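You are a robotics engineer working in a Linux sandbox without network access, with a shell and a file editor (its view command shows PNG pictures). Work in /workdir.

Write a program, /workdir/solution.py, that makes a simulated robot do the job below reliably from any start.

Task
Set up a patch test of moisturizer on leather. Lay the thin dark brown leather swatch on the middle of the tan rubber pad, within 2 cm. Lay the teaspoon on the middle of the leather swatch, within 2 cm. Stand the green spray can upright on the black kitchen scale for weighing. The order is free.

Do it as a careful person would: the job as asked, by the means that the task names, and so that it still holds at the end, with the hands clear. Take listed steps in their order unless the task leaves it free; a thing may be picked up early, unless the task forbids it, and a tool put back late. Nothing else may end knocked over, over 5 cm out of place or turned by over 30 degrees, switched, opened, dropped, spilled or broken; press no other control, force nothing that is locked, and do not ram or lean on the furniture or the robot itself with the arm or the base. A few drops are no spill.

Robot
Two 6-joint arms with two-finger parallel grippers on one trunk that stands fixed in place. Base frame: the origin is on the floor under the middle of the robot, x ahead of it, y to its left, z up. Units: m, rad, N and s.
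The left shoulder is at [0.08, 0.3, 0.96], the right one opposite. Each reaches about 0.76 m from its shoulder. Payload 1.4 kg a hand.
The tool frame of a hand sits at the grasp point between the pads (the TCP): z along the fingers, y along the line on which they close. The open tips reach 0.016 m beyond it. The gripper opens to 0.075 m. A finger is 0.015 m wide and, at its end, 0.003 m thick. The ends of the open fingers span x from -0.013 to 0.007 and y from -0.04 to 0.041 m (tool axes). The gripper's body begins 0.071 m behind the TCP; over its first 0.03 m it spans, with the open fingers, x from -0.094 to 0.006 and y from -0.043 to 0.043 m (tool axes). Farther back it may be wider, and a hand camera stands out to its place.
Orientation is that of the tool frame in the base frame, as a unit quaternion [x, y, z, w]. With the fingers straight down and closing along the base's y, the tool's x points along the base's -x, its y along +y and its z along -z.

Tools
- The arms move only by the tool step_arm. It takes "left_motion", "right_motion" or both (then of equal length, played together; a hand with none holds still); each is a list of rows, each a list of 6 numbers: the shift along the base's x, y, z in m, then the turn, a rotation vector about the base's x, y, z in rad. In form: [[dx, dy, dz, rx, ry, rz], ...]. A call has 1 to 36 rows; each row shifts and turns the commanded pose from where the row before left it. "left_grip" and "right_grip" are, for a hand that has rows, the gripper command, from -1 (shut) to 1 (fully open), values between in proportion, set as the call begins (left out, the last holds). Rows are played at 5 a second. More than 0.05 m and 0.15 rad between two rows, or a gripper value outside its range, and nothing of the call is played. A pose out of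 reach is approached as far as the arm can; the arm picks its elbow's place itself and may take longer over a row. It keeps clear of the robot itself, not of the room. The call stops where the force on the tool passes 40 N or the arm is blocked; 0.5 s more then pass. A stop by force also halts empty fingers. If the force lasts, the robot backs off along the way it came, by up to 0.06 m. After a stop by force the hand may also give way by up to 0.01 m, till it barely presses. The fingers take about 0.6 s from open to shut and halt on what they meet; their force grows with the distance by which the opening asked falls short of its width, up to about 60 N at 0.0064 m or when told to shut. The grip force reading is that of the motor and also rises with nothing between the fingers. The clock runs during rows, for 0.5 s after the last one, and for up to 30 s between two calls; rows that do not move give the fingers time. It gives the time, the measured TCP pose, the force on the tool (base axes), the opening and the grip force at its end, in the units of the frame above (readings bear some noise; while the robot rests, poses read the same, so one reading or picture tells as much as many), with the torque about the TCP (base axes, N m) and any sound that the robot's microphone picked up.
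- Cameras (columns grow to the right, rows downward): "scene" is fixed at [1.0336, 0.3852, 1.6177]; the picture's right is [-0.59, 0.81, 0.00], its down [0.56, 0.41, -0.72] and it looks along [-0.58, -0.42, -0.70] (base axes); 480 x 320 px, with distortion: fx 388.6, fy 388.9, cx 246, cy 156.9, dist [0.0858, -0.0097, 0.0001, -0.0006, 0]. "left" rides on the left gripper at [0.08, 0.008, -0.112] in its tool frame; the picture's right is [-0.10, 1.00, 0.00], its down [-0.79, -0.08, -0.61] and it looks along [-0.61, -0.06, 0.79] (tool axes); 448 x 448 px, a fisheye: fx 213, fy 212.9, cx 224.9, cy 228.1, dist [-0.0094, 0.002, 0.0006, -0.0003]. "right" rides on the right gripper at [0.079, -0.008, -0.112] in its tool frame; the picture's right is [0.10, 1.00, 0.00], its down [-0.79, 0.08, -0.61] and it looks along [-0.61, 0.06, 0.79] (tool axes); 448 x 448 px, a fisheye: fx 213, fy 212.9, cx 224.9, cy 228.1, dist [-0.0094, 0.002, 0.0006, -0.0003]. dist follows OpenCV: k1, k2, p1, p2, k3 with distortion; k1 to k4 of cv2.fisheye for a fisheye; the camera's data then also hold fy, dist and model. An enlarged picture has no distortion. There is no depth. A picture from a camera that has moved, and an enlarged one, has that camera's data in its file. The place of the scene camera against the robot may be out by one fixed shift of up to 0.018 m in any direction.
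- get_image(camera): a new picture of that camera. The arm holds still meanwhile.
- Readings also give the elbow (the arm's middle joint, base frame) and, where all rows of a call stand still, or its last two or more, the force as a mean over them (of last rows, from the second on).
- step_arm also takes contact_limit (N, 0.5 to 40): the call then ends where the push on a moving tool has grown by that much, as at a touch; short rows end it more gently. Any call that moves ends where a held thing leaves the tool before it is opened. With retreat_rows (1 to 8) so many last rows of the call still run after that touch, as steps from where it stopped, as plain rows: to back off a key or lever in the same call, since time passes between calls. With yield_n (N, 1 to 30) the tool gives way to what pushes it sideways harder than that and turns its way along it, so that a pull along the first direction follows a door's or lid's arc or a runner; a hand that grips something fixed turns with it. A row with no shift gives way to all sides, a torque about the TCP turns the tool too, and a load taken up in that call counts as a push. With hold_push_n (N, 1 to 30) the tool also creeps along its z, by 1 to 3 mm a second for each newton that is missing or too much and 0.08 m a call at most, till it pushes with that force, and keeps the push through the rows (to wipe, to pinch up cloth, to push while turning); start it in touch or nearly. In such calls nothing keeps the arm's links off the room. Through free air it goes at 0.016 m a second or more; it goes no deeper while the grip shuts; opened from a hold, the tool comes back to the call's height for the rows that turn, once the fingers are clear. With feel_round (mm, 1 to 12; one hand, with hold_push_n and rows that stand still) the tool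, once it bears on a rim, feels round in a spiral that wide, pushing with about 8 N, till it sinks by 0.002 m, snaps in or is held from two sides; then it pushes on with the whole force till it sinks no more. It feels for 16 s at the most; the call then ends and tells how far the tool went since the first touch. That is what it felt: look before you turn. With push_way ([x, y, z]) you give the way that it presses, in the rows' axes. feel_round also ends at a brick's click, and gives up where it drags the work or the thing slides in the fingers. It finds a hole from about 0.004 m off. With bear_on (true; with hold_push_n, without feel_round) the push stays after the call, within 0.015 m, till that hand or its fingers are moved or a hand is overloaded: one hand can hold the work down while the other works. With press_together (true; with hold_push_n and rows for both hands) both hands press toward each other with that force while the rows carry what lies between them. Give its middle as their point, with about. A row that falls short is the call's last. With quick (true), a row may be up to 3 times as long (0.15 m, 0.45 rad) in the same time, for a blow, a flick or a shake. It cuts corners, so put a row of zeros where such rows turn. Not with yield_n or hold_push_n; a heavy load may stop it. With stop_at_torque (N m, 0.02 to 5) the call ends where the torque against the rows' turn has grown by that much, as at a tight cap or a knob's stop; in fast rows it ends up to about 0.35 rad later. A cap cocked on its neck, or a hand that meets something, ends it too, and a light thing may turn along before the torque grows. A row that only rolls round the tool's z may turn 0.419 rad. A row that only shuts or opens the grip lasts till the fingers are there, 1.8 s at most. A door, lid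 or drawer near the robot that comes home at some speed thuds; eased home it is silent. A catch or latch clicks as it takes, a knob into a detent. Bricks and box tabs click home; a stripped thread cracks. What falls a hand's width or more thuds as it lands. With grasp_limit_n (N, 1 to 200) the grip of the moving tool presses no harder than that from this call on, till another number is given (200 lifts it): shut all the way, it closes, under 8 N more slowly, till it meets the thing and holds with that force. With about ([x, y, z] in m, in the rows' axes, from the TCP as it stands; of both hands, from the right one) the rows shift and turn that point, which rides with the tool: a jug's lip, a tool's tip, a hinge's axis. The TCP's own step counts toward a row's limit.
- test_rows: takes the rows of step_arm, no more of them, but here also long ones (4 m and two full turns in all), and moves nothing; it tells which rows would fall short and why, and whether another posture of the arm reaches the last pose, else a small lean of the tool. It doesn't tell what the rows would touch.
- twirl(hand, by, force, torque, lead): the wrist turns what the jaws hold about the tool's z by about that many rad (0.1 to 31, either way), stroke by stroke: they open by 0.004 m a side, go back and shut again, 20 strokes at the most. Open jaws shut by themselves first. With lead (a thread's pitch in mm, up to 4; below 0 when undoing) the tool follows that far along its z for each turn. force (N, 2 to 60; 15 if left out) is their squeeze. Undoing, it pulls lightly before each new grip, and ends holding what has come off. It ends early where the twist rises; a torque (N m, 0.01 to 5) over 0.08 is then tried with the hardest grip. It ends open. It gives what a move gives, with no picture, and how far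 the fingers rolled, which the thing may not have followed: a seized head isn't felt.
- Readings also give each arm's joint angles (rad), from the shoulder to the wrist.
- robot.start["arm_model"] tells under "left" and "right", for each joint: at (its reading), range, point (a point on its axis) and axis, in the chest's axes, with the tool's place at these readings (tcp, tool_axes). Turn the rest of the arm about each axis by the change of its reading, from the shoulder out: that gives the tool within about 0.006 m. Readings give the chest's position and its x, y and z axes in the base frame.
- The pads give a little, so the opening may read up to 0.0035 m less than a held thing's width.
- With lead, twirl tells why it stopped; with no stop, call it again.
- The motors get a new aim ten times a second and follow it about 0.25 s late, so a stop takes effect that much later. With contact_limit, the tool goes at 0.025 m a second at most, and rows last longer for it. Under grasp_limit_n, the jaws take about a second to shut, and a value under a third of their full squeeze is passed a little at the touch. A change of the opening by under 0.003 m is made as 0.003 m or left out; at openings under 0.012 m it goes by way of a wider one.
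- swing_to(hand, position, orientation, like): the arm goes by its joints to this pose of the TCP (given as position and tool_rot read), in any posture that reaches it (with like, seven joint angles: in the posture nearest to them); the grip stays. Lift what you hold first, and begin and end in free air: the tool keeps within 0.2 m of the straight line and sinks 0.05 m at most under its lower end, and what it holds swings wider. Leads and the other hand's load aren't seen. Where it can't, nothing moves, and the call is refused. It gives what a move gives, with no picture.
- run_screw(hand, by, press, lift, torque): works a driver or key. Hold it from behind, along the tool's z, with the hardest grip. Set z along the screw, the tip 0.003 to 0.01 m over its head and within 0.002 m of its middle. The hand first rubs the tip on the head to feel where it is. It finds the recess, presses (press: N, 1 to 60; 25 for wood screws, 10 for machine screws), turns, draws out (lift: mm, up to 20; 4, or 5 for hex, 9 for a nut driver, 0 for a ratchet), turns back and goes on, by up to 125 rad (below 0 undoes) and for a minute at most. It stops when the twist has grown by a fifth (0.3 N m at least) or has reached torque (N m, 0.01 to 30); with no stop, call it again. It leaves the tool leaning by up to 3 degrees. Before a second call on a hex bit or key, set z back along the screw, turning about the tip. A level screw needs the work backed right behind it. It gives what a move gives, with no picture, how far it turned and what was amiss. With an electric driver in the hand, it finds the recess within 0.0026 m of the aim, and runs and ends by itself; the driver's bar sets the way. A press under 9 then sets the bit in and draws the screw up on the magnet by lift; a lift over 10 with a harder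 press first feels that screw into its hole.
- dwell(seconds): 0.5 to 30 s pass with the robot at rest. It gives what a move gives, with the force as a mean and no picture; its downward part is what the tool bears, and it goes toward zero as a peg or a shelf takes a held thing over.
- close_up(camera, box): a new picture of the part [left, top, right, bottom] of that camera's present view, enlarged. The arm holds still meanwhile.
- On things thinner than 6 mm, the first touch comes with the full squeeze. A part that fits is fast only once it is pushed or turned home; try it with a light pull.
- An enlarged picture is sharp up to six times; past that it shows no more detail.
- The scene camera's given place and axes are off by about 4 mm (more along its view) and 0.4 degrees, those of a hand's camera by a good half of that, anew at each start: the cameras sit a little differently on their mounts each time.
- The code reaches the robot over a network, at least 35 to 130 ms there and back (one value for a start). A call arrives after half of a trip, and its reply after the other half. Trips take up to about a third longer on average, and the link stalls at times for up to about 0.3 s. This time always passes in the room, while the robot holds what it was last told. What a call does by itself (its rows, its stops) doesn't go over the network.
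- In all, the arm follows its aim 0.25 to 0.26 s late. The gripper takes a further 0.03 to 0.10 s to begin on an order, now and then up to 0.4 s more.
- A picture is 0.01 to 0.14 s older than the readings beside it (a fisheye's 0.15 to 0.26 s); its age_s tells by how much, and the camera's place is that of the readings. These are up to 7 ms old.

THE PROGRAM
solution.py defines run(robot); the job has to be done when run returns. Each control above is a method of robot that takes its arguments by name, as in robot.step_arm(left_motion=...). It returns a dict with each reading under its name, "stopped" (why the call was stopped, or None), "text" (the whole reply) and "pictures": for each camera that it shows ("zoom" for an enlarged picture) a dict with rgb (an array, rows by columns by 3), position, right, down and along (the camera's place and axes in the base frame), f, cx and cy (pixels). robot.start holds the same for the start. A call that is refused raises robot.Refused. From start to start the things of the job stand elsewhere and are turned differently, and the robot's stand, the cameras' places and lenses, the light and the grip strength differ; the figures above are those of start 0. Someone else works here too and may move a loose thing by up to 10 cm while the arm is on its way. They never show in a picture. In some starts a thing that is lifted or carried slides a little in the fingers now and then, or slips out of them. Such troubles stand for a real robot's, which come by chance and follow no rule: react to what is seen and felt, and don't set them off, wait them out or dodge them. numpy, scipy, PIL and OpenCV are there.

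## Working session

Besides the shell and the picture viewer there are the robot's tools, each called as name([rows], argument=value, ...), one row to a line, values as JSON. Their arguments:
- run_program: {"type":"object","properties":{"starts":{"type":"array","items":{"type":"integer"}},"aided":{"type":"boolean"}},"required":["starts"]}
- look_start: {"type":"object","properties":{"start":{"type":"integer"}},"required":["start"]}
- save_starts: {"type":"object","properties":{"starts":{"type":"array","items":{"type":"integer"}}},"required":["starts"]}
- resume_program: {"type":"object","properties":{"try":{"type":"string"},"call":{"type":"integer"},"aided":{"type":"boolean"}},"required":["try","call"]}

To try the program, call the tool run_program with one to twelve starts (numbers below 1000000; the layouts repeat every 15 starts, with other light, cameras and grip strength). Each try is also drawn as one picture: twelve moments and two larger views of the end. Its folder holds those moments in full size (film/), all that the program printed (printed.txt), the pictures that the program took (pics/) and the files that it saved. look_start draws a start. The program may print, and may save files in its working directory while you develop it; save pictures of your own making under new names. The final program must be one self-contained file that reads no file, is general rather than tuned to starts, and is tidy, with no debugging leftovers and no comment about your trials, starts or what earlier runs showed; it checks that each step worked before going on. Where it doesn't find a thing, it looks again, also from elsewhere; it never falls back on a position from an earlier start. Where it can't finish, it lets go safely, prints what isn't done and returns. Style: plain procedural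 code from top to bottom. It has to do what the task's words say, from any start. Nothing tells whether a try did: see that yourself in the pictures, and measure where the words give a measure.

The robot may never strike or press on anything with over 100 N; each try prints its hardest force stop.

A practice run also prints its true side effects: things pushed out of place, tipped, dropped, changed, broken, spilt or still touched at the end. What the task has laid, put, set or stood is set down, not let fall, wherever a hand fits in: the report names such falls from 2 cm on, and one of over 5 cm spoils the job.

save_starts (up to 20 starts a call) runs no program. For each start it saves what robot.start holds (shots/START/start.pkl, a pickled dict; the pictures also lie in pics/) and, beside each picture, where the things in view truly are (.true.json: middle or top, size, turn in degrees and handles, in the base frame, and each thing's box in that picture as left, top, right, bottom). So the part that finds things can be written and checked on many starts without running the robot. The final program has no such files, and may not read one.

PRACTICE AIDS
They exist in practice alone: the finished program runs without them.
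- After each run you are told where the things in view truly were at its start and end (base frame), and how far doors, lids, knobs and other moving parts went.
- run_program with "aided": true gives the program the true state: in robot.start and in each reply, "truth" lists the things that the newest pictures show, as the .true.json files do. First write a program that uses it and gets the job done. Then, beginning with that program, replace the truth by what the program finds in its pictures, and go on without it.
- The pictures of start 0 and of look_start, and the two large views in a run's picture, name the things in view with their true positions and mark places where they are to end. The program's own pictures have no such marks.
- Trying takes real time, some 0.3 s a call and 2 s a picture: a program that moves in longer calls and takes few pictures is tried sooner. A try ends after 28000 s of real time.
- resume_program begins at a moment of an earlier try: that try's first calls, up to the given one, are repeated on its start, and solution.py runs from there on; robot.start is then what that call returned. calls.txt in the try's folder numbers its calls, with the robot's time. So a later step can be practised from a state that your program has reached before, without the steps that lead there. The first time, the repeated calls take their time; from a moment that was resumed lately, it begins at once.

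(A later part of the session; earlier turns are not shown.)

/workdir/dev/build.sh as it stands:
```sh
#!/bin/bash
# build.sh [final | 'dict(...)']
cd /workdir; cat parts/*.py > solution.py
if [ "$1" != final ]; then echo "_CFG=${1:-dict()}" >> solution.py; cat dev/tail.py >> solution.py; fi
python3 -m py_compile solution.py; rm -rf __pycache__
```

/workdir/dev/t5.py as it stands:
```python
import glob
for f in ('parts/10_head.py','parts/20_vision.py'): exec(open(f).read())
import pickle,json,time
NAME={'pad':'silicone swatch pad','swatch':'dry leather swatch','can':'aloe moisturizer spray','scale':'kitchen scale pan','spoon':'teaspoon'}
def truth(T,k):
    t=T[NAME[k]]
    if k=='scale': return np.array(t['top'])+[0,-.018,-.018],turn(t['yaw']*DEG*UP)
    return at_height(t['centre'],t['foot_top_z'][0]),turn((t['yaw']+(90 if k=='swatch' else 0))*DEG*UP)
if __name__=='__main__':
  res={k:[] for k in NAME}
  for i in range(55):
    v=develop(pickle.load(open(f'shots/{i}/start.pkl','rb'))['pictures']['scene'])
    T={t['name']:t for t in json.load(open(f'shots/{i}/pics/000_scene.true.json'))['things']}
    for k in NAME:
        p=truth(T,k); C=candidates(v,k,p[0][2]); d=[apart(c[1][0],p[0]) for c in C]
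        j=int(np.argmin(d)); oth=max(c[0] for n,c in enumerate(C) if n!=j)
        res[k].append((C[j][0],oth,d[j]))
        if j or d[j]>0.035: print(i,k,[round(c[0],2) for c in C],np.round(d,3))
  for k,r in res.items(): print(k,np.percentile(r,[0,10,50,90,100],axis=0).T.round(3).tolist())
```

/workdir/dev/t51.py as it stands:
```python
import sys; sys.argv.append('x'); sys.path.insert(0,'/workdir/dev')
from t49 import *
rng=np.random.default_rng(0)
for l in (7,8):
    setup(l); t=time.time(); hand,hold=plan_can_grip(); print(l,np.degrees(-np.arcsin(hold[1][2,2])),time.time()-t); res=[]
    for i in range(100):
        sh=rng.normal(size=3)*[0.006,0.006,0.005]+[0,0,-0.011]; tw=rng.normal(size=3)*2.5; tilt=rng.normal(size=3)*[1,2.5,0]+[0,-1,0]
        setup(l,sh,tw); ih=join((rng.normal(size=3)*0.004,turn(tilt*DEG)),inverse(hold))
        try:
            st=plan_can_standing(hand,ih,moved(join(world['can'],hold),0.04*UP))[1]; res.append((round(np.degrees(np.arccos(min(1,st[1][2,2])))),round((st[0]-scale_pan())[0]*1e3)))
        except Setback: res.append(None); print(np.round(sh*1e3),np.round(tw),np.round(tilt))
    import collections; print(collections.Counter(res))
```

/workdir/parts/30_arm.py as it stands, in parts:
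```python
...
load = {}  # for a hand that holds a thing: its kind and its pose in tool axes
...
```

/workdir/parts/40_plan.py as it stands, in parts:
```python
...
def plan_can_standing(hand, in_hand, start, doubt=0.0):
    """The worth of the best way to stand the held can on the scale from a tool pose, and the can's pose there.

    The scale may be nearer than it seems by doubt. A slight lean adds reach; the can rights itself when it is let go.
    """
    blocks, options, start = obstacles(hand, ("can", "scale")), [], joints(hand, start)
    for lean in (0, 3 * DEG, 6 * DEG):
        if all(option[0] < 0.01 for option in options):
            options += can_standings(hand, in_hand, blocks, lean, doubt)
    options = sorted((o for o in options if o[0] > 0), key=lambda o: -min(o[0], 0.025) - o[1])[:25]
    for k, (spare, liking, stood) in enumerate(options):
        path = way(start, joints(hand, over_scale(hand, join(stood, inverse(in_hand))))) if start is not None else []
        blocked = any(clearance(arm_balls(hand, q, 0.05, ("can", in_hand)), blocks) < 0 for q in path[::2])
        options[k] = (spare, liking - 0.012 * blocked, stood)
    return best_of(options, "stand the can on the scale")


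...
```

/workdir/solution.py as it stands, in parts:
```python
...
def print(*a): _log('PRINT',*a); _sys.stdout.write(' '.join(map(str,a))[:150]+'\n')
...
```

```bash
cd /workdir && sed -i 's/for lean in (0, 3 \* DEG, 6 \* DEG):/for lean in (0, 2.5 * DEG, 5 * DEG):/' parts/40_plan.py && python3 dev/t51.py && dev/build.sh final && python3 - <<'E'
import ast,re
s=open('/workdir/solution.py').read(); t=ast.parse(s)
names=[n.name for n in t.body if isinstance(n,(ast.FunctionDef,ast.ClassDef))]+[x.id for n in t.body if isinstance(n,ast.Assign) for tg in n.targets for x in ast.walk(tg) if isinstance(x,ast.Name)]
print('unused',[n for n in names if len(re.findall(r'\b'+n+r'\b',s))<2],'dups',[n for n in set(names) if names.count(n)>1],'maxlen',max(map(len,s.split('\n'))),'lines',s.count('\n'))
print(re.findall(r'.*(?:open\(|truth|pickle|print\().*',s))
E
cat parts/20_vision.py
```

```text
7 -3.508354649267438e-15 2.4653337001800537
Counter({(0, -32): 44, (0, -24): 21, (0, -40): 19, (0, -48): 9, (0, -16): 4, (2, -48): 3})
8 -3.508354649267438e-15 1.4160270690917969
Counter({(0, -40): 37, (0, -48): 28, (0, -32): 16, (2, -48): 8, (0, -24): 6, (2, -40): 4, (0, -16): 1})
unused ['run'] dups [] maxlen 124 lines 1612
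['            print(trouble)', '        print(trouble)', '            print(trouble)', '        print("Not done:", ", ".join(f"the {kind} on the {PLACE[kind]}" for kind in undone))']


# ---------------------------------------------------------------- pictures

def project(view, points):
    """Pixels (column, row) at which a picture shows points of the base frame."""
    d = (np.asarray(points, float) - view["position"]) @ np.array([view["right"], view["down"], view["along"]]).T
    side = np.maximum(np.hypot(d[..., 0], d[..., 1]), 1e-9)
    if view.get("model") == "fisheye":
        r = np.arctan2(side, d[..., 2])
    else:
        r = np.minimum(side / np.maximum(d[..., 2], 1e-6), 20.0 if view.get("model") is None else 2.0)
    k = view.get("dist", (0, 0))
    r = r * (1 + k[0] * r ** 2 + k[1] * r ** 4) / side
    return np.stack([view["cx"] + view["f"] * r * d[..., 0],
                     view["cy"] + view.get("fy", view["f"]) * r * d[..., 1]], -1)


def in_picture(view, pixels):
    rows, columns = view["rgb"].shape[:2]
    inside = (pixels > 2).all(-1) & (pixels < [columns - 3, rows - 3]).all(-1)
    if view.get("model") == "fisheye":
        inside &= np.hypot(pixels[..., 0] - view["cx"], pixels[..., 1] - view["cy"]) < 1.03 * view["f"]
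    return inside


def sample(image, pixels):
    return cv2.remap(image, pixels.astype(np.float32), None, cv2.INTER_LINEAR, borderMode=cv2.BORDER_REPLICATE)


def grid(z, step):
    """Points that cover the work area at one height."""
    x, y = np.meshgrid(np.arange(0.15, 1.05, step), np.arange(-0.7, 0.7, step), indexing="ij")
    return np.dstack([x, y, np.full_like(x, z)])


def develop(picture, white=None):
    """A picture with its tones, measured against the table top's (white)."""
    light = np.log(cv2.GaussianBlur(picture["rgb"].astype(np.float32), (0, 0), 0.8) + 6)
    tone = np.dstack([light[..., 1], light[..., 0] - light[..., 1], light[..., 1] - light[..., 2]])
    if white is None:
        pixels = project(picture, grid(TABLE, 0.005)[56:140, 50:230])
        pixels = np.unique((pixels[in_picture(picture, pixels)] // 2 * 2).astype(int), axis=0)
        pixels = pixels[picture["rgb"][pixels[:, 1], pixels[:, 0]].max(-1) < 245]
        seen = tone[pixels[:, 1], pixels[:, 0]] if len(pixels) > 200 else tone.reshape(-1, 3)
        seen = seen[seen[:, 0] >= np.percentile(seen[:, 0], 40)]
        white = np.median(seen[seen[:, 1] <= np.percentile(seen[:, 1], 20) + 0.12], axis=0)
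    tone = tone - white
    tone[..., 1:] *= np.clip((255 - picture["rgb"].max(-1, keepdims=True)) / 12, 0, 1)
    return dict(picture, white=white, tone=tone)


def likeness(view, kind):
    """For each pixel, from 0 to 1, how much it looks like a part of that thing."""
    return np.max([np.exp(-0.5 * (((view["tone"] - mean) / spread) ** 2).sum(-1))
                   for mean, spread in np.float32(TONE[kind])], 0)


def outline(view, kind, pose, count=120):
    """Points along a thing's outline in a picture, and the outward directions there."""
    points = SHAPE[kind] @ pose[1].T + pose[0]
    rays = points - view["position"]
    rays /= np.linalg.norm(rays, axis=1, keepdims=True)
    order = np.arange(len(points))
    if kind != "spoon":
        frame = np.linalg.svd(rays.mean(0)[None])[2]
        flat = rays @ frame[1:].T / np.maximum(np.abs(rays @ frame[0]), 0.05)[:, None]
        order = ConvexHull(flat, qhull_options="QJ").vertices
    order = np.append(order, order[0])
    way = np.append(0, np.cumsum(np.linalg.norm(np.diff(rays[order], axis=0), axis=1)))
    stops = np.linspace(0, way[-1], count, endpoint=False)
    rim = np.stack([np.interp(stops, way, points[order, k]) for k in range(3)], 1)
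    pixels = project(view, rim)
    tangent = np.roll(pixels, -1, 0) - np.roll(pixels, 1, 0)
    outward = tangent[:, ::-1] * [1, -1] / (np.linalg.norm(tangent, axis=1, keepdims=True) + 1e-9)
    return rim, outward * np.sign(np.sum(outward * (pixels - pixels.mean(0))))


def edge_strength(view, kind, like, pixels, outward, span):
    """From 0 to 1: how well the picture shows that thing's border at these pixels."""
    step = sample(view["tone"], pixels - span * outward) - sample(view["tone"], pixels + span * outward)
    step = np.linalg.norm(step * np.float32([1, 3, 3]), axis=-1)
    if kind == "spoon":
        near, far = (sample(view["tone"], pixels + (s * span + 2) * outward)[..., 0] for s in (1, 3))
        weight = 1 / (1 + np.abs(near - far) / 0.25)
    else:
        inner, outer = (sample(like, pixels + s * (span + 1.5) * outward) for s in (-1, 1))
        # The scale's own shadow looks much like it, so there the outer side counts for less.
        weight = (0.15 + 0.85 * np.sqrt(inner)) * (1 - (0.25 if kind == "scale" else 0.6) * outer)
    return step / (step + 0.15) * weight * in_picture(view, pixels)


def spoon_range(view, points):
    """Whether points are near enough to the camera for a spoon to be made out there."""
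    return np.linalg.norm(points - view["position"], axis=-1) < (0.33 if view.get("model") == "fisheye" else 3)


def stands_out(view, pose):
    """From 0 to 1: how well a spoon fits here, with all parts of its rim on sharp edges and no brown within."""
    rim, outward = outline(view, "spoon", pose)
    millimetre = max(1.0, 0.001 * view["f"] / np.linalg.norm(pose[0] - view["position"]))
    across = project(view, rim)[:, None] + millimetre * np.arange(-1.5, 6.1, 0.5)[:, None] * outward[:, None]
    tone = sample(view["tone"], across) * [1, 2, 2]
    tone = (tone + np.roll(tone, 1, 0) + np.roll(tone, -1, 0)) / 3
    steps = np.linalg.norm(tone[:, 2:] - tone[:, :-2], axis=-1)
    clear = np.clip(steps[:, :5].max(1) / (steps[:, 8:].max(1) + 0.02) - 0.8, 0.03, 1)
    rimmed = np.prod([part.mean() for part in np.split(clear, (19, 38, 49, 60, 71, 82, 101))]) ** (1 / 8)
    inside = {"tone": sample(view["tone"], project(view, np.linspace(rim[1:60], rim[:60:-1], 7)[1:-1]))}
    brown = np.maximum(likeness(inside, "pad"), likeness(inside, "swatch")).mean()
    return rimmed * min(1.25 * (1 - brown), 1) * spoon_range(view, pose[0])


def leathery(view, pose):
    """From 0 to 1: how far the swatch's outline at this pose parts the leather's tone from another."""
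    rim = outline(view, "swatch", pose)[0] - pose[0]
    inside, inner, outer = (sample(view["tone"], project(view, pose[0] + np.linspace(near * rim, far * rim, 4)))
                            for near, far in [(0.7, 0.9), (0.9, 0.97), (1.03, 1.1)])
    steps = np.linalg.norm((inner - outer).reshape(4, 20, -1, 3).mean((0, 2)) * [1, 3, 3], axis=1)
    leather, rubber = (likeness({"tone": inside}, kind).mean() for kind in ("swatch", "pad"))
    return np.mean(np.minimum(steps / 0.35, 1) ** 2) * (leather > 0.6 * rubber)


def fit_together(view, things, pivot, spread):
    """Lay the outlines of things on a picture, by one shift and one turn about a pivot, each within its spread.

    Gives that move as a pose, and for each thing the share of its outline that lies on clear edges.
    """
    spread, like = np.array(spread, float), {kind: likeness(view, kind) for kind in things if kind in TONE}

    def change(x):
        axes = turn(x[3:] * spread[3:])
        return pivot + x[:3] * spread[:3] - axes @ pivot, axes

    def shown(rim, xs):
        points = (rim - pivot) @ turn(xs[:, 3:] * spread[3:]).transpose(0, 2, 1)
        return project(view, points + (pivot + xs[:, :3] * spread[:3])[:, None])

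    def edges(kind, x, reach):
        """Along an outline: how far off the nearest edge is, how clear it is, and how x moves the outline."""
        rim, outward = outline(view, kind, join(change(x), things[kind]))
        pixels = shown((rim - change(x)[0]) @ change(x)[1], x + np.vstack([np.zeros(6), 0.01 * np.eye(6)]))
        steps = np.linspace(-reach, reach, 41)
        strength = edge_strength(view, kind, like.get(kind), pixels[0][:, None] + steps[:, None] * outward[:, None],
                                 outward[:, None], 1.0)
        crest = np.maximum(strength - 0.85 * strength.max(1, keepdims=True), 0)
        crest *= np.abs(steps - steps[strength.argmax(1), None]) < 2
        return (crest @ steps / (crest.sum(1) + 1e-9), np.minimum(strength.max(1) / 0.3, 1) ** 2,
                np.sum((pixels[1:] - pixels[0]) * outward, -1).T / 0.01, in_picture(view, pixels[0]))

    def ranked(trials):
        scores = -0.003 * (trials ** 2).sum(1)
        for kind, pose in things.items():
            rim, outward = outline(view, kind, pose, int(80 / len(things) ** 0.5))
            scores += edge_strength(view, kind, like.get(kind), shown(rim, trials), outward, 2.5).mean(1)
        return trials[np.argsort(-scores)]

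    trials, starts = np.random.default_rng(0).normal(size=(6000, 6)), 6
    nearer = ranked(trials)
    if list(things) == ["spoon"]:
        nearer, starts = ranked(np.array([ranked(x + 0.3 * trials[:200])[0] for x in nearer[:40]])), 12
    slack = [[max(1.2, 0.0015 * len(things) ** 0.5 * view["f"] / np.linalg.norm(pose[0] - view["position"]))]
             for pose in things.values()]
    best = (-1.0, np.zeros(6), np.zeros(len(things)))
    for x in nearer[:starts]:
        for reach in (4, 4, 3, 3, 2, 2) if list(things) == ["spoon"] else (12, 9, 6, 4, 3, 3):
            miss, clear, slope, inside = map(np.concatenate, zip(*(edges(kind, x, reach) for kind in things)))
            step = np.zeros(6)
            for _ in range(4):
                weight = 0.2 * clear / (1 + ((miss - slope @ step) / (0.5 + reach / 4)) ** 2)
                step = np.linalg.solve(slope.T * weight @ slope + np.eye(6), slope.T @ (weight * miss) - x)
            x = x + step
        on_edge = clear.reshape(len(things), -1) * (np.abs(miss - slope @ step).reshape(len(things), -1) < slack)
        shares = on_edge.mean(1) / np.maximum(inside.reshape(len(things), -1).mean(1), 0.75)
        if "spoon" in things:
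            shares[list(things).index("spoon")] = stands_out(view, join(change(x), things["spoon"]))
        if shares.sum() - 0.004 * x @ x > best[0] and np.abs(x).max() < 5:
            best = (shares.sum() - 0.004 * x @ x, x, shares)
    return change(best[1]), dict(zip(things, map(float, best[2])))


def fit(view, kind, guess, spread):
    """A thing's pose in a picture, near a guess, and the share of its outline that is seen."""
    change, shares = fit_together(view, {kind: guess}, guess[0], spread)
    return join(change, guess), shares[kind]


def from_above(view, image, places):
    pixels = project(view, places)
    return sample(image, pixels) * in_picture(view, pixels)


def table_edge(view):
    """The x of the table's near edge: the farthest line along y across which the brightness steps."""
    places = grid(TABLE, 0.005)[:70, 70:220]
    light, seen = from_above(view, view["tone"][..., 0], places), in_picture(view, project(view, places))
    steps = np.sort(np.abs(light[2:] - light[:-2]) * (seen[2:] & seen[:-2]), axis=1)[:, -70]
    return places[np.flatnonzero(steps >= min(0.3 * steps.max(), 0.12))[-1], 0, 0]


def odd_one_out(view, places, step):
    """For each place, from 0 to 1: how much the picture differs there from the ground round it."""
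    fine = cv2.resize(places, None, fx=2, fy=2)
    pixels = project(view, fine)
    seen = sample(view["rgb"], pixels)
    ground = cv2.medianBlur(seen, int(0.018 / step) * 2 + 1)
    to_tone = np.float32([[0, 1.5, 0], [1, -1.5, 1.5], [0, 0, -1.5]])
    change = np.log((seen + np.float32(6)) / (ground + np.float32(6))) @ to_tone
    odd = (1 - np.exp(-(change ** 2).sum(-1) / 0.15 ** 2)) * (in_picture(view, pixels) & spoon_range(view, fine))
    return cv2.resize(odd, places.shape[1::-1], interpolation=cv2.INTER_AREA)


def footprint_scores(view, kind, places, step):
    """For each place and a number of yaws: how well a lying thing and the ground round it match the picture."""
    points = SHAPE[kind]
    if kind == "can":
        foot, axes = lying_can(np.zeros(3), 0)
        points = points @ axes.T + foot
    places = places + 0.7 * points[:, 2].max() * UP
    if kind == "spoon":
        like = odd_one_out(view, places, step)
        known = np.max([likeness(view, k) for k in ("table", "pad", "swatch", "scale")], 0)
        ground = from_above(view, 0.3 + 0.7 * known, places) * (1 - like)
    else:
        like = from_above(view, likeness(view, kind), places)
        ground = from_above(view, likeness(view, "table") if kind == "scale" else 1 - likeness(view, kind), places)
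    parts = [points[points[:, 0] * s > 0.02 * s] for s in (1, -1)] if kind == "spoon" else [points]
    yaws = np.arange(0, 360, 5) * DEG if kind == "spoon" else np.arange(0, 180, 10) * DEG
    size, scores = int((np.linalg.norm(points[:, :2], axis=1).max() + 0.03) / step), []
    for yaw in yaws:
        bodies = np.zeros((len(parts), 2 * size + 1, 2 * size + 1), np.uint8)
        for body, part in zip(bodies, parts):
            corners = ((part @ turn(yaw * UP).T)[:, 1::-1] / step + size) * 16
            cv2.fillConvexPoly(body, cv2.convexHull(corners.astype(np.int32)), 1, shift=4)
        away = cv2.distanceTransform(1 - bodies.max(0), cv2.DIST_L2, 3) * step
        ring = (away > 0.006) & (away < 0.025)
        filled = [cv2.filter2D(like, -1, np.float32(body / body.sum())) for body in bodies]
        scores.append(np.prod(filled, 0) * cv2.filter2D(ground, -1, np.float32(ring / ring.sum())) ** 2)
    return np.array(scores), yaws


def column_scores(view, places):
    """For each place: how well an upright can there matches the picture."""
    like = likeness(view, "can")
    across = np.cross(places - view["position"], UP)
    across /= np.linalg.norm(across, axis=-1, keepdims=True) + 1e-9
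    inside, left, right = (np.mean([from_above(view, like, places + z * UP + side * across)
                                    for z in np.arange(-0.01, 0.235, 0.02)], 0) for side in (0, 0.038, -0.038))
    beyond = np.mean([from_above(view, like, places + z * UP) for z in (-0.08, -0.06, 0.27, 0.29)], 0)
    return (inside - (left + right) / 2 - 0.3 * beyond)[None], [0.0]


def candidates(view, kind, z, edge, count, upright=False):
    """The likeliest poses of a thing that rests at height z, with their scores, from a whole picture."""
    step = 0.0025 if kind == "spoon" else 0.005
    places = grid(z, step)
    scores, yaws = column_scores(view, places) if upright else footprint_scores(view, kind, places, step)
    best, found = scores.max(0) * (places[..., 0] > edge + 0.01), []
    for _ in range(count):
        i, j = np.unravel_index(best.argmax(), best.shape)
        place, yaw = places[i, j], yaws[scores[:, i, j].argmax()]
        pose = lying_can(place, yaw) if kind == "can" and not upright else (place, turn(yaw * UP))
        found.append((float(best[i, j]), pose))
        best[np.linalg.norm(places - place, axis=-1) < 0.07] = -1
    return found
```

```bash
cd /workdir && timeout 560 python3 dev/t42.py scale 2>&1 | tail -15
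```

```text
scale [[0.001, 0.004, 0.014, 0.024, 9.0], [0.0, 0.018, 0.208, 0.829, 2.039], [0.0, 0.746, 0.983, 1.0, 1.0], [0.0, 0.0, 0.0, 0.0, 0.0]]
   525 0 [ 0.15 -0.51  1.59] [9. 0. 0. 0.]
   545 5 [0.18 0.49 1.81] [0.038 0.071 0.867 0.   ]
```

```bash
cd /workdir && cp solution.py dev/final_v3.py && tail -5 solution.py && cat dev/t42.py | head -40
```

```text
                do_step(robot, ready[0])
        except (Setback, robot.Refused, ValueError, LookupError) as trouble:
            print(trouble)
    if undone:
        print("Not done:", ", ".join(f"the {kind} on the {PLACE[kind]}" for kind in undone))
# offline: first-guess ranking for the flat things and the can from the start picture
import os; os.environ['OMP_NUM_THREADS']='1'; os.environ['OPENBLAS_NUM_THREADS']='1'
import sys,glob,pickle,json,time
for f in sorted(glob.glob('/workdir/parts/*.py')): exec(open(f).read())
exec(open('dev/t5.py').read().split("import pickle,json,time")[1].split("if __name__")[0])
cv2.setNumThreads(1)
from multiprocessing import Pool
def close_view(robot,camera,kind,pose,margin=0): 
    w=latest[camera]
    return w if in_picture(w,project(w,SHAPE[kind]@pose[1].T+pose[0])).mean()>=0.4 else None
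def one(i):
    st=pickle.load(open(f'shots/{i}/start.pkl','rb')); reading.update(st); v=develop(st['pictures']['scene']); latest['scene']=v
    bias.update({h:(np.zeros(3),np.eye(3)) for h in BASE}); world.clear(); table['edge']=table_edge(v)
    T={t['name']:t for t in json.load(open(f'shots/{i}/pics/000_scene.true.json'))['things']}
    out={}
    for k in sys.argv[1].split(','):
        p=find(None,'scene',k); t=truth(T,k)
        if p is None: out[k]=(9,0,0,1-in_plain_sight(v,k,t)); continue
        note(k,p); dy=(heading(p[1][:,0])-heading(t[1][:,0]))/DEG
        out[k]=(apart(p[0],t[0]),0 if k=='can' else (dy+180)%360-180 if k=='scale' else (dy+90)%180-90,measure(None,'scene',k,p)[1],1-in_plain_sight(v,k,t))
    return i,out,v['position']
if __name__=='__main__':
    ids=sorted(int(os.path.basename(d)) for d in glob.glob('shots/*'))
    if len(sys.argv)>2: ids=[i for i in ids if i>=int(sys.argv[2])]
    with Pool() as P: R=P.map(one,ids)
    for k in sys.argv[1].split(','):
        print(k,np.percentile([np.abs(o[k]) for i,o,p in R],[0,5,50,95,100],axis=0).T.round(3).tolist())
        for i,o,p in R:
            if o[k][0]>0.032 or abs(o[k][1])>8 or o[k][2]<0.55: print('  ',i,i%15,p.round(2),np.round(o[k],3))
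```

run_program(starts=[712,713,714,715,716,717,718,719,720,721,722,723])

```text
start 712: the program ran to its end; ended at 163 s after 124 calls; force stops 0; side effects: none; picture: runs/048_start712/film.png
truly, at the start (base frame, m): dry leather swatch middle [0.61, -0.27, 1.01], turned -90.0 degrees; silicone swatch pad middle [0.549, -0.07, 0.92], turned 80.0 degrees; teaspoon middle [0.561, 0.15, 0.921], turned 0.0 degrees; aloe moisturizer spray middle [0.612, -0.43, 1.009], turned 142.0 degrees; kitchen scale pan top [0.83, -0.186, 0.932], turned 0.0 degrees; cotton bud pot middle [0.61, -0.27, 0.961], turned -90.0 degrees; aloe spray collar middle [0.612, -0.43, 1.111], turned to 0.0 degrees (shut 0.0, open 35.0); aloe spray button middle [0.612, -0.43, 1.126], slid to -0.0 (shut 0.0, open 0.004); kitchen scale middle [0.83, -0.204, 0.923], turned 0.0 degrees
truly, at the end (base frame, m): dry leather swatch middle [0.55, -0.068, 0.927], turned -92.0 degrees; silicone swatch pad middle [0.549, -0.07, 0.92], turned 80.0 degrees; teaspoon middle [0.558, -0.075, 0.935], turned -31.0 degrees; aloe moisturizer spray middle [0.787, -0.198, 1.027], turned 156.0 degrees; kitchen scale pan top [0.83, -0.186, 0.932], turned 0.0 degrees; cotton bud pot middle [0.61, -0.27, 0.962], turned -90.0 degrees
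truly, parts that move: aloe spray collar turns from 0 (shut) to 35 (open) degrees: 0 at the start, 0 to 0 on the way, 0 at the end; aloe spray button slides from 0 (shut) to 4 (open) mm: -0 at the start, -0 to -0 on the way, -0 at the end; kitchen scale tare button slides from 0 (shut) to 2 (open) mm: -0 at the start, -0 to -0 on the way, -0 at the end

start 713: the program ran to its end; ended at 151 s after 124 calls; force stops 0; side effects: none; picture: runs/048_start713/film.png
truly, at the start (base frame, m): dry leather swatch middle [0.61, -0.17, 1.01], turned -90.0 degrees; silicone swatch pad middle [0.558, 0.035, 0.92], turned 111.0 degrees; teaspoon middle [0.609, 0.298, 0.921], turned 0.0 degrees; aloe moisturizer spray middle [0.57, -0.382, 1.009], turned 98.0 degrees; kitchen scale pan top [0.83, -0.163, 0.932], turned 0.0 degrees; cotton bud pot middle [0.61, -0.17, 0.961], turned -90.0 degrees; aloe spray collar middle [0.57, -0.382, 1.111], turned to 0.0 degrees (shut 0.0, open 35.0); aloe spray button middle [0.57, -0.382, 1.126], slid to -0.0 (shut 0.0, open 0.004); envelope middle [0.845, 0.285, 0.914], its own corners [[0.755, 0.38, 0.914], [0.837, 0.154, 0.917], [0.935, 0.19, 0.917], [0.853, 0.416, 0.914]], 100% lying open
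truly, at the end (base frame, m): dry leather swatch middle [0.557, 0.032, 0.927], turned -62.0 degrees; silicone swatch pad middle [0.558, 0.035, 0.92], turned 111.0 degrees; teaspoon middle [0.564, 0.027, 0.935], turned -20.0 degrees; aloe moisturizer spray middle [0.769, -0.195, 1.027], turned 129.0 degrees; kitchen scale pan top [0.83, -0.163, 0.932], turned 0.0 degrees; cotton bud pot middle [0.61, -0.17, 0.962], turned -90.0 degrees
truly, parts that move: aloe spray collar turns from 0 (shut) to 35 (open) degrees: 0 at the start, 0 to 0 on the way, 0 at the end; aloe spray button slides from 0 (shut) to 4 (open) mm: -0 at the start, -0 to -0 on the way, -0 at the end; kitchen scale tare button slides from 0 (shut) to 2 (open) mm: -0 at the start, -0 to -0 on the way, -0 at the end

start 714: the program ran to its end; ended at 167 s after 138 calls; force stops 0; side effects: none; picture: runs/048_start714/film.png
truly, at the start (base frame, m): dry leather swatch middle [0.51, -0.07, 1.01], turned -90.0 degrees; silicone swatch pad middle [0.512, 0.235, 0.92], turned -67.0 degrees; teaspoon middle [0.44, 0.449, 0.921], turned 0.0 degrees; aloe moisturizer spray middle [0.569, -0.302, 1.009], turned -76.0 degrees; kitchen scale pan top [0.73, 0.011, 0.932], turned 0.0 degrees; aloe spray collar middle [0.569, -0.302, 1.111], turned to 0.0 degrees (shut 0.0, open 35.0); aloe spray button middle [0.569, -0.302, 1.126], slid to -0.0 (shut 0.0, open 0.004); cotton bud pot middle [0.51, -0.07, 0.961], turned -90.0 degrees
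truly, at the end (base frame, m): dry leather swatch middle [0.512, 0.228, 0.927], turned -43.0 degrees; silicone swatch pad middle [0.512, 0.235, 0.92], turned -67.0 degrees; teaspoon middle [0.51, 0.228, 0.935], turned 22.0 degrees; aloe moisturizer spray middle [0.685, -0.024, 1.027], turned -37.0 degrees; kitchen scale pan top [0.73, 0.011, 0.932], turned 0.0 degrees; cotton bud pot middle [0.51, -0.07, 0.962], turned -90.0 degrees
truly, parts that move: aloe spray collar turns from 0 (shut) to 35 (open) degrees: 0 at the start, 0 to 0 on the way, 0 at the end; aloe spray button slides from 0 (shut) to 4 (open) mm: -0 at the start, -0 to -0 on the way, -0 at the end; kitchen scale tare button slides from 0 (shut) to 2 (open) mm: -0 at the start, -0 to -0 on the way, -0 at the end
the can has shifted in the fingers

start 715: the program ran to its end; ended at 151 s after 121 calls; force stops 0; side effects: none; picture: runs/048_start715/film.png
truly, at the start (base frame, m): dry leather swatch middle [0.61, -0.07, 1.01], turned -90.0 degrees; silicone swatch pad middle [0.528, 0.122, 0.92], turned 93.0 degrees; teaspoon middle [0.522, 0.234, 0.921], turned 0.0 degrees; aloe moisturizer spray middle [0.688, -0.257, 1.009], turned 15.0 degrees; kitchen scale pan top [0.764, -0.032, 0.932], turned 0.0 degrees; cotton bud pot middle [0.61, -0.07, 0.961], turned -90.0 degrees; aloe spray collar middle [0.688, -0.257, 1.111], turned to 0.0 degrees (shut 0.0, open 35.0); aloe spray button middle [0.688, -0.257, 1.126], slid to -0.0 (shut 0.0, open 0.004); kitchen scale middle [0.764, -0.05, 0.923], turned 0.0 degrees
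truly, at the end (base frame, m): dry leather swatch middle [0.529, 0.128, 0.927], turned -79.0 degrees; silicone swatch pad middle [0.528, 0.122, 0.92], turned 93.0 degrees; teaspoon middle [0.532, 0.128, 0.935], turned -17.0 degrees; aloe moisturizer spray middle [0.746, -0.051, 1.027], turned 54.0 degrees; kitchen scale pan top [0.764, -0.032, 0.932], turned 0.0 degrees; cotton bud pot middle [0.61, -0.07, 0.962], turned -90.0 degrees
truly, parts that move: aloe spray collar turns from 0 (shut) to 35 (open) degrees: 0 at the start, 0 to 0 on the way, 0 at the end; aloe spray button slides from 0 (shut) to 4 (open) mm: -0 at the start, -0 to -0 on the way, -0 at the end; kitchen scale tare button slides from 0 (shut) to 2 (open) mm: -0 at the start, -0 to -0 on the way, -0 at the end

start 716: the program ran to its end; ended at 178 s after 152 calls; force stops 0; side effects: none; picture: runs/048_start716/film.png
truly, at the start (base frame, m): dry leather swatch middle [0.61, -0.17, 1.01], turned -90.0 degrees; silicone swatch pad middle [0.552, 0.13, 0.92], turned 92.0 degrees; teaspoon middle [0.526, 0.309, 0.921], turned 0.0 degrees; aloe moisturizer spray middle [0.559, -0.279, 1.009], turned 1.0 degrees; kitchen scale pan top [0.796, -0.132, 0.932], turned 0.0 degrees; aloe spray collar middle [0.559, -0.279, 1.111], turned to 0.0 degrees (shut 0.0, open 35.0); cotton bud pot middle [0.61, -0.17, 0.961], turned -90.0 degrees; aloe spray button middle [0.559, -0.279, 1.126], slid to -0.0 (shut 0.0, open 0.004); envelope middle [0.845, 0.285, 0.914], its own corners [[0.755, 0.38, 0.914], [0.837, 0.154, 0.917], [0.935, 0.19, 0.917], [0.853, 0.416, 0.914]], 100% lying open
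truly, at the end (base frame, m): dry leather swatch middle [0.549, 0.131, 0.927], turned -69.0 degrees; silicone swatch pad middle [0.552, 0.13, 0.92], turned 92.0 degrees; teaspoon middle [0.55, 0.129, 0.935], turned 0.0 degrees; aloe moisturizer spray middle [0.768, -0.148, 1.027], turned 23.0 degrees; kitchen scale pan top [0.796, -0.132, 0.932], turned 0.0 degrees; cotton bud pot middle [0.61, -0.17, 0.962], turned -90.0 degrees
truly, parts that move: aloe spray collar turns from 0 (shut) to 35 (open) degrees: 0 at the start, 0 to 0 on the way, 0 at the end; aloe spray button slides from 0 (shut) to 4 (open) mm: -0 at the start, -0 to -0 on the way, -0 at the end; kitchen scale tare button slides from 0 (shut) to 2 (open) mm: -0 at the start, -0 to -0 on the way, -0 at the end
the can has shifted in the fingers
the can has shifted in the fingers

start 717: the program ran to its end; ended at 144 s after 117 calls; force stops 0; side effects: none; picture: runs/048_start717/film.png
truly, at the start (base frame, m): dry leather swatch middle [0.61, -0.07, 1.01], turned -90.0 degrees; silicone swatch pad middle [0.54, 0.207, 0.92], turned 152.0 degrees; teaspoon middle [0.588, 0.42, 0.921], turned 0.0 degrees; aloe moisturizer spray middle [0.646, -0.329, 1.009], turned 152.0 degrees; kitchen scale pan top [0.761, -0.032, 0.932], turned 0.0 degrees; cotton bud pot middle [0.61, -0.07, 0.961], turned -90.0 degrees; aloe spray collar middle [0.646, -0.329, 1.111], turned to 0.0 degrees (shut 0.0, open 35.0); aloe spray button middle [0.646, -0.329, 1.126], slid to -0.0 (shut 0.0, open 0.004); kitchen scale middle [0.761, -0.05, 0.923], turned 0.0 degrees
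truly, at the end (base frame, m): dry leather swatch middle [0.541, 0.208, 0.927], turned -56.0 degrees; silicone swatch pad middle [0.54, 0.207, 0.92], turned 152.0 degrees; teaspoon middle [0.541, 0.208, 0.935], turned 10.0 degrees; aloe moisturizer spray middle [0.753, -0.066, 1.027], turned -172.0 degrees; kitchen scale pan top [0.761, -0.032, 0.932], turned 0.0 degrees; cotton bud pot middle [0.61, -0.07, 0.962], turned -90.0 degrees
truly, parts that move: aloe spray collar turns from 0 (shut) to 35 (open) degrees: 0 at the start, 0 to 0 on the way, 0 at the end; aloe spray button slides from 0 (shut) to 4 (open) mm: -0 at the start, -0 to -0 on the way, -0 at the end; kitchen scale tare button slides from 0 (shut) to 2 (open) mm: -0 at the start, -0 to -0 on the way, -0 at the end

start 718: the program ran to its end; ended at 229 s after 186 calls; force stops 0; side effects: none; picture: runs/048_start718/film.png
truly, at the start (base frame, m): dry leather swatch middle [0.46, -0.07, 1.01], turned -90.0 degrees; silicone swatch pad middle [0.455, 0.137, 0.92], turned 102.0 degrees; teaspoon middle [0.459, 0.371, 0.921], turned 0.0 degrees; aloe moisturizer spray middle [0.41, -0.192, 1.009], turned -149.0 degrees; kitchen scale pan top [0.68, -0.065, 0.932], turned 0.0 degrees; aloe spray collar middle [0.41, -0.192, 1.111], turned to 0.0 degrees (shut 0.0, open 35.0); aloe spray button middle [0.41, -0.192, 1.126], slid to -0.0 (shut 0.0, open 0.004); cotton bud pot middle [0.46, -0.07, 0.961], turned -90.0 degrees; envelope middle [0.695, 0.385, 0.914], its own corners [[0.605, 0.48, 0.914], [0.687, 0.254, 0.917], [0.785, 0.29, 0.917], [0.703, 0.516, 0.914]], 100% lying open
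truly, at the end (base frame, m): dry leather swatch middle [0.453, 0.132, 0.927], turned -64.0 degrees; silicone swatch pad middle [0.455, 0.137, 0.92], turned 102.0 degrees; teaspoon middle [0.455, 0.128, 0.935], turned -4.0 degrees; aloe moisturizer spray middle [0.692, -0.064, 1.028], turned -144.0 degrees; kitchen scale pan top [0.68, -0.065, 0.932], turned 0.0 degrees; cotton bud pot middle [0.46, -0.07, 0.962], turned -90.0 degrees; envelope middle [0.695, 0.385, 0.914], its own corners [[0.605, 0.48, 0.914], [0.687, 0.254, 0.917], [0.785, 0.29, 0.917], [0.703, 0.516, 0.914]], 100% lying open
truly, parts that move: aloe spray collar turns from 0 (shut) to 35 (open) degrees: 0 at the start, 0 to 0 on the way, 0 at the end; aloe spray button slides from 0 (shut) to 4 (open) mm: -0 at the start, -0 to -0 on the way, -0 at the end; kitchen scale tare button slides from 0 (shut) to 2 (open) mm: -0 at the start, -0 to -0 on the way, -0 at the end
the can has slid down in the fingers
the spoon has slipped out of the left hand

start 719: the program ran to its end; ended at 162 s after 143 calls; force stops 0; side effects: none; picture: runs/048_start719/film.png
truly, at the start (base frame, m): dry leather swatch middle [0.46, -0.22, 1.01], turned -90.0 degrees; silicone swatch pad middle [0.466, -0.006, 0.92], turned 126.0 degrees; teaspoon middle [0.483, 0.19, 0.921], turned 0.0 degrees; aloe moisturizer spray middle [0.444, -0.46, 1.009], turned 70.0 degrees; kitchen scale pan top [0.68, -0.231, 0.932], turned 0.0 degrees; aloe spray collar middle [0.444, -0.46, 1.111], turned to 0.0 degrees (shut 0.0, open 35.0); aloe spray button middle [0.444, -0.46, 1.126], slid to -0.0 (shut 0.0, open 0.004); cotton bud pot middle [0.46, -0.22, 0.961], turned -90.0 degrees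; envelope middle [0.695, 0.235, 0.914], its own corners [[0.605, 0.33, 0.914], [0.687, 0.104, 0.917], [0.785, 0.14, 0.917], [0.703, 0.366, 0.914]], 100% lying open
truly, at the end (base frame, m): dry leather swatch middle [0.462, -0.008, 0.927], turned -69.0 degrees; silicone swatch pad middle [0.466, -0.006, 0.92], turned 126.0 degrees; teaspoon middle [0.462, -0.011, 0.935], turned -22.0 degrees; aloe moisturizer spray middle [0.68, -0.234, 1.027], turned 106.0 degrees; kitchen scale pan top [0.68, -0.231, 0.932], turned 0.0 degrees; cotton bud pot middle [0.46, -0.22, 0.962], turned -90.0 degrees; aloe spray collar middle [0.68, -0.234, 1.129], turned to 0.0 degrees (shut 0.0, open 35.0); aloe spray button middle [0.68, -0.234, 1.144], slid to -0.0 (shut 0.0, open 0.004); kitchen scale middle [0.68, -0.249, 0.923], turned 0.0 degrees
truly, parts that move: aloe spray collar turns from 0 (shut) to 35 (open) degrees: 0 at the start, 0 to 0 on the way, 0 at the end; aloe spray button slides from 0 (shut) to 4 (open) mm: -0 at the start, -0 to -0 on the way, -0 at the end; kitchen scale tare button slides from 0 (shut) to 2 (open) mm: -0 at the start, -0 to -0 on the way, -0 at the end

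start 720: the program ran to its end; ended at 181 s after 181 calls; force stops 0; side effects: none; picture: runs/048_start720/film.png
truly, at the start (base frame, m): dry leather swatch middle [0.61, -0.07, 1.01], turned -90.0 degrees; silicone swatch pad middle [0.522, 0.104, 0.92], turned 172.0 degrees; teaspoon middle [0.616, 0.264, 0.921], turned 0.0 degrees; aloe moisturizer spray middle [0.666, -0.235, 1.009], turned 87.0 degrees; kitchen scale pan top [0.744, -0.032, 0.932], turned 0.0 degrees; cotton bud pot middle [0.61, -0.07, 0.961], turned -90.0 degrees; aloe spray collar middle [0.666, -0.235, 1.111], turned to 0.0 degrees (shut 0.0, open 35.0); aloe spray button middle [0.666, -0.235, 1.126], slid to -0.0 (shut 0.0, open 0.004); kitchen scale middle [0.744, -0.05, 0.923], turned 0.0 degrees
truly, at the end (base frame, m): dry leather swatch middle [0.519, 0.107, 0.927], turned -80.0 degrees; silicone swatch pad middle [0.522, 0.104, 0.92], turned 172.0 degrees; teaspoon middle [0.521, 0.102, 0.935], turned -18.0 degrees; aloe moisturizer spray middle [0.743, -0.05, 1.027], turned 132.0 degrees; kitchen scale pan top [0.744, -0.032, 0.932], turned 0.0 degrees; cotton bud pot middle [0.61, -0.07, 0.962], turned -90.0 degrees
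truly, parts that move: aloe spray collar turns from 0 (shut) to 35 (open) degrees: 0 at the start, 0 to 0 on the way, 0 at the end; aloe spray button slides from 0 (shut) to 4 (open) mm: -0 at the start, -0 to -0 on the way, -0 at the end; kitchen scale tare button slides from 0 (shut) to 2 (open) mm: -0 at the start, -0 to -0 on the way, -0 at the end

start 721: the program ran to its end; ended at 171 s after 141 calls; force stops 0; side effects: none; picture: runs/048_start721/film.png
truly, at the start (base frame, m): dry leather swatch middle [0.61, -0.17, 1.01], turned -90.0 degrees; silicone swatch pad middle [0.549, 0.004, 0.92], turned -38.0 degrees; teaspoon middle [0.533, 0.32, 0.921], turned 0.0 degrees; aloe moisturizer spray middle [0.683, -0.366, 1.009], turned 10.0 degrees; kitchen scale pan top [0.782, -0.132, 0.932], turned 0.0 degrees; cotton bud pot middle [0.61, -0.17, 0.961], turned -90.0 degrees; aloe spray collar middle [0.683, -0.366, 1.111], turned to 0.0 degrees (shut 0.0, open 35.0); aloe spray button middle [0.683, -0.366, 1.126], slid to -0.0 (shut 0.0, open 0.004); kitchen scale middle [0.782, -0.15, 0.923], turned 0.0 degrees; kitchen scale tare button middle [0.837, -0.236, 0.933], slid to -0.0 (shut 0.0, open 0.002)
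truly, at the end (base frame, m): dry leather swatch middle [0.547, -0.002, 0.927], turned -64.0 degrees; silicone swatch pad middle [0.549, 0.004, 0.92], turned -38.0 degrees; teaspoon middle [0.549, -0.006, 0.935], turned -30.0 degrees; aloe moisturizer spray middle [0.757, -0.167, 1.027], turned 47.0 degrees; kitchen scale pan top [0.782, -0.132, 0.932], turned 0.0 degrees; cotton bud pot middle [0.61, -0.17, 0.962], turned -90.0 degrees
truly, parts that move: aloe spray collar turns from 0 (shut) to 35 (open) degrees: 0 at the start, 0 to 0 on the way, 0 at the end; aloe spray button slides from 0 (shut) to 4 (open) mm: -0 at the start, -0 to -0 on the way, -0 at the end; kitchen scale tare button slides from 0 (shut) to 2 (open) mm: -0 at the start, -0 to -0 on the way, -0 at the end
the left hand does not see the spoon where it should be

start 722: the program ran to its end; ended at 178 s after 159 calls; force stops 0; side effects: none; picture: runs/048_start722/film.png
truly, at the start (base frame, m): dry leather swatch middle [0.46, -0.12, 1.01], turned -90.0 degrees; silicone swatch pad middle [0.466, 0.029, 0.92], turned 97.0 degrees; teaspoon middle [0.442, 0.189, 0.921], turned 0.0 degrees; aloe moisturizer spray middle [0.473, -0.283, 1.009], turned -141.0 degrees; kitchen scale pan top [0.68, -0.135, 0.932], turned 0.0 degrees; aloe spray collar middle [0.473, -0.283, 1.111], turned to 0.0 degrees (shut 0.0, open 35.0); aloe spray button middle [0.473, -0.283, 1.126], slid to -0.0 (shut 0.0, open 0.004); envelope middle [0.695, 0.335, 0.914], its own corners [[0.605, 0.43, 0.914], [0.687, 0.204, 0.917], [0.785, 0.24, 0.917], [0.703, 0.466, 0.914]], 100% lying open; cotton bud pot middle [0.46, -0.12, 0.961], turned -90.0 degrees
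truly, at the end (base frame, m): dry leather swatch middle [0.466, 0.035, 0.927], turned -78.0 degrees; silicone swatch pad middle [0.466, 0.029, 0.92], turned 97.0 degrees; teaspoon middle [0.47, 0.039, 0.935], turned 5.0 degrees; aloe moisturizer spray middle [0.688, -0.132, 1.028], turned -126.0 degrees; kitchen scale pan top [0.68, -0.135, 0.932], turned 0.0 degrees; cotton bud pot middle [0.46, -0.12, 0.962], turned -90.0 degrees; envelope middle [0.695, 0.335, 0.914], its own corners [[0.605, 0.43, 0.914], [0.687, 0.204, 0.917], [0.785, 0.24, 0.917], [0.703, 0.466, 0.914]], 100% lying open; aloe spray collar middle [0.688, -0.132, 1.129], turned to 0.0 degrees (shut 0.0, open 35.0); aloe spray button middle [0.688, -0.132, 1.144], slid to -0.0 (shut 0.0, open 0.004)
truly, parts that move: aloe spray collar turns from 0 (shut) to 35 (open) degrees: 0 at the start, 0 to 0 on the way, 0 at the end; aloe spray button slides from 0 (shut) to 4 (open) mm: -0 at the start, -0 to -0 on the way, -0 at the end; kitchen scale tare button slides from 0 (shut) to 2 (open) mm: -0 at the start, -0 to -0 on the way, -0 at the end

start 723: the program ran to its end; ended at 154 s after 120 calls; force stops 0; side effects: none; picture: runs/048_start723/film.png
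truly, at the start (base frame, m): dry leather swatch middle [0.61, -0.07, 1.01], turned -90.0 degrees; silicone swatch pad middle [0.54, 0.117, 0.92], turned -82.0 degrees; teaspoon middle [0.561, 0.407, 0.921], turned 0.0 degrees; aloe moisturizer spray middle [0.561, -0.272, 1.009], turned 38.0 degrees; kitchen scale pan top [0.751, -0.032, 0.932], turned 0.0 degrees; aloe spray collar middle [0.561, -0.272, 1.111], turned to 0.0 degrees (shut 0.0, open 35.0); aloe spray button middle [0.561, -0.272, 1.126], slid to -0.0 (shut 0.0, open 0.004); cotton bud pot middle [0.61, -0.07, 0.961], turned -90.0 degrees
truly, at the end (base frame, m): dry leather swatch middle [0.54, 0.121, 0.927], turned -80.0 degrees; silicone swatch pad middle [0.54, 0.117, 0.92], turned -82.0 degrees; teaspoon middle [0.546, 0.12, 0.935], turned -19.0 degrees; aloe moisturizer spray middle [0.735, -0.047, 1.027], turned 85.0 degrees; kitchen scale pan top [0.751, -0.032, 0.932], turned 0.0 degrees; cotton bud pot middle [0.61, -0.07, 0.962], turned -90.0 degrees
truly, parts that move: aloe spray collar turns from 0 (shut) to 35 (open) degrees: 0 at the start, 0 to 0 on the way, 0 at the end; aloe spray button slides from 0 (shut) to 4 (open) mm: -0 at the start, -0 to -0 on the way, -0 at the end; kitchen scale tare button slides from 0 (shut) to 2 (open) mm: -0 at the start, -0 to -0 on the way, -0 at the end
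```

View /workdir/runs/048_start713/film.png

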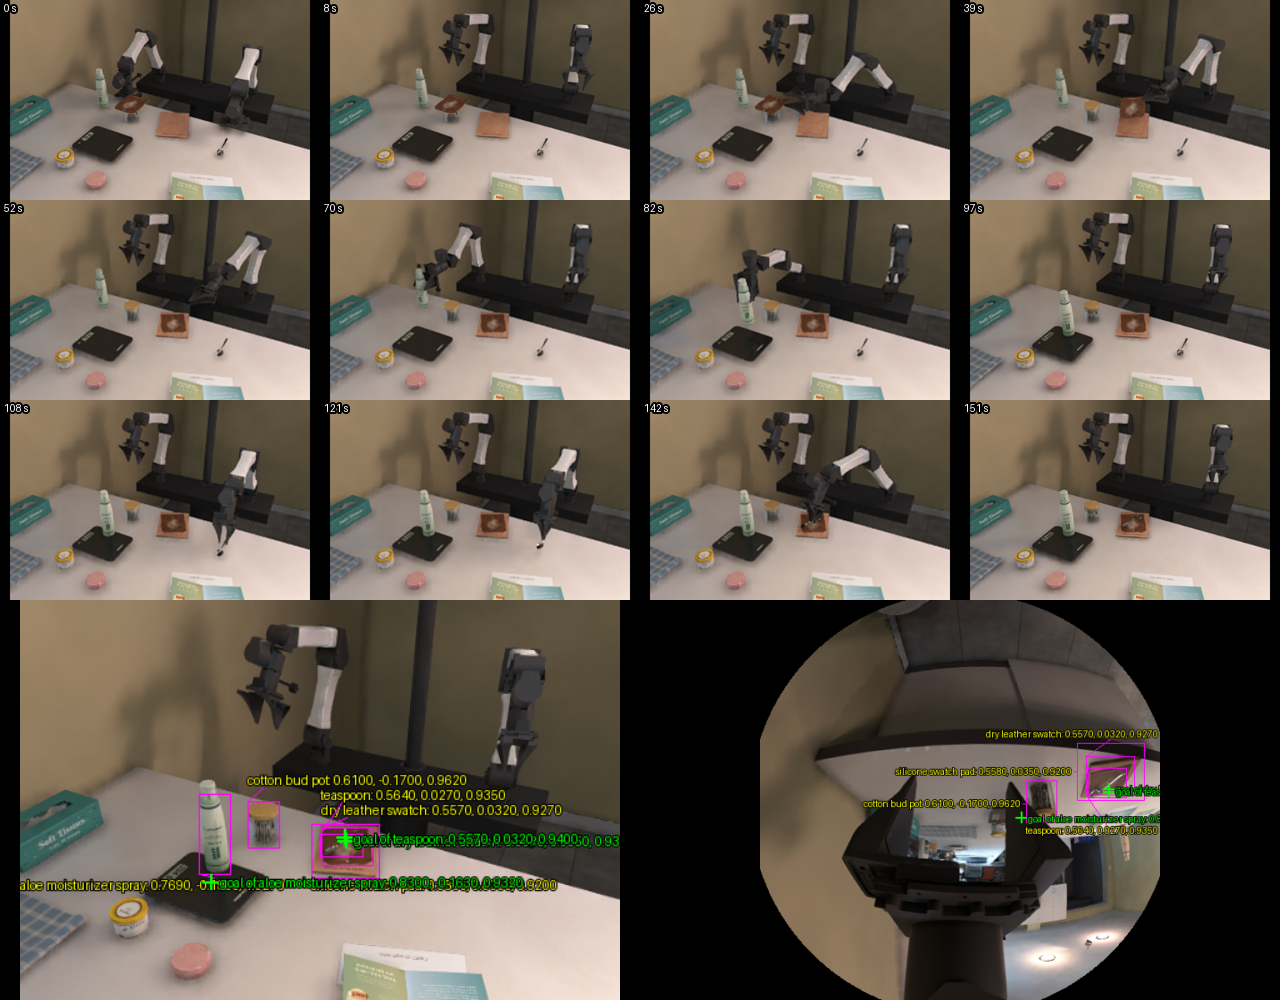

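```bash
cd /workdir && python3 - <<'E'
import json
for t in json.load(open('shots/7/pics/000_scene.true.json'))['things']:
    if 'scale' in t['name'] or 'spray' in t['name']: print(t)
E
ls runs/048_start713 runs/048_start713/film; ls runs/048_start713/pics | tail -20
```

```text
{'name': 'aloe moisturizer spray', 'centre': [0.612, -0.43, 1.009], 'size': [0.052, 0.052, 0.191], 'yaw': 142.0, 'tilt': 0, 'foot_top_z': [0.914, 1.105], 'box': [114, 115, 148, 195]}
{'name': 'kitchen scale pan', 'top': [0.83, -0.186, 0.932], 'size': [0.146, 0.14], 'yaw': 0.0}
{'name': 'aloe spray collar', 'centre': [0.612, -0.43, 1.111], 'handles': [[0.612, -0.43, 1.113]], 'moves': 'turns', 'axis': [0.0, 0.0, 1.0], 'pivot': [0.612, -0.43, 1.104], 'now': 0.0, 'shut_open': [0.0, 35.0], 'box': [114, 107, 132, 119]}
{'name': 'aloe spray button', 'centre': [0.612, -0.43, 1.126], 'handles': [[0.612, -0.43, 1.136]], 'moves': 'slides', 'axis': [0.0, 0.0, -1.0], 'now': -0.0, 'shut_open': [0.0, 0.004], 'box': [113, 100, 129, 111]}
{'name': 'kitchen scale', 'centre': [0.83, -0.204, 0.923], 'size': [0.17, 0.22, 0.018], 'yaw': 0.0, 'tilt': 0, 'foot_top_z': [0.914, 0.932], 'box': [165, 221, 290, 289]}
runs/048_start713:
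calls.txt
film
film.png
pics
printed.txt
solution.py

runs/048_start713/film:
00_0s.png
01_8s.png
02_26s.png
03_39s.png
04_52s.png
05_70s.png
06_82s.png
07_97s.png
08_108s.png
09_121s.png
10_142s.png
11_151s.png
116_left.json
116_left.png
120_left.json
120_left.png
121_left.json
121_left.png
139_scene.json
139_scene.png
140_zoom.json
140_zoom.png
141_zoom.json
141_zoom.png
142_zoom.json
142_zoom.png
143_zoom.json
143_zoom.png
144_zoom.json
144_zoom.png
145_zoom.json
145_zoom.png
```

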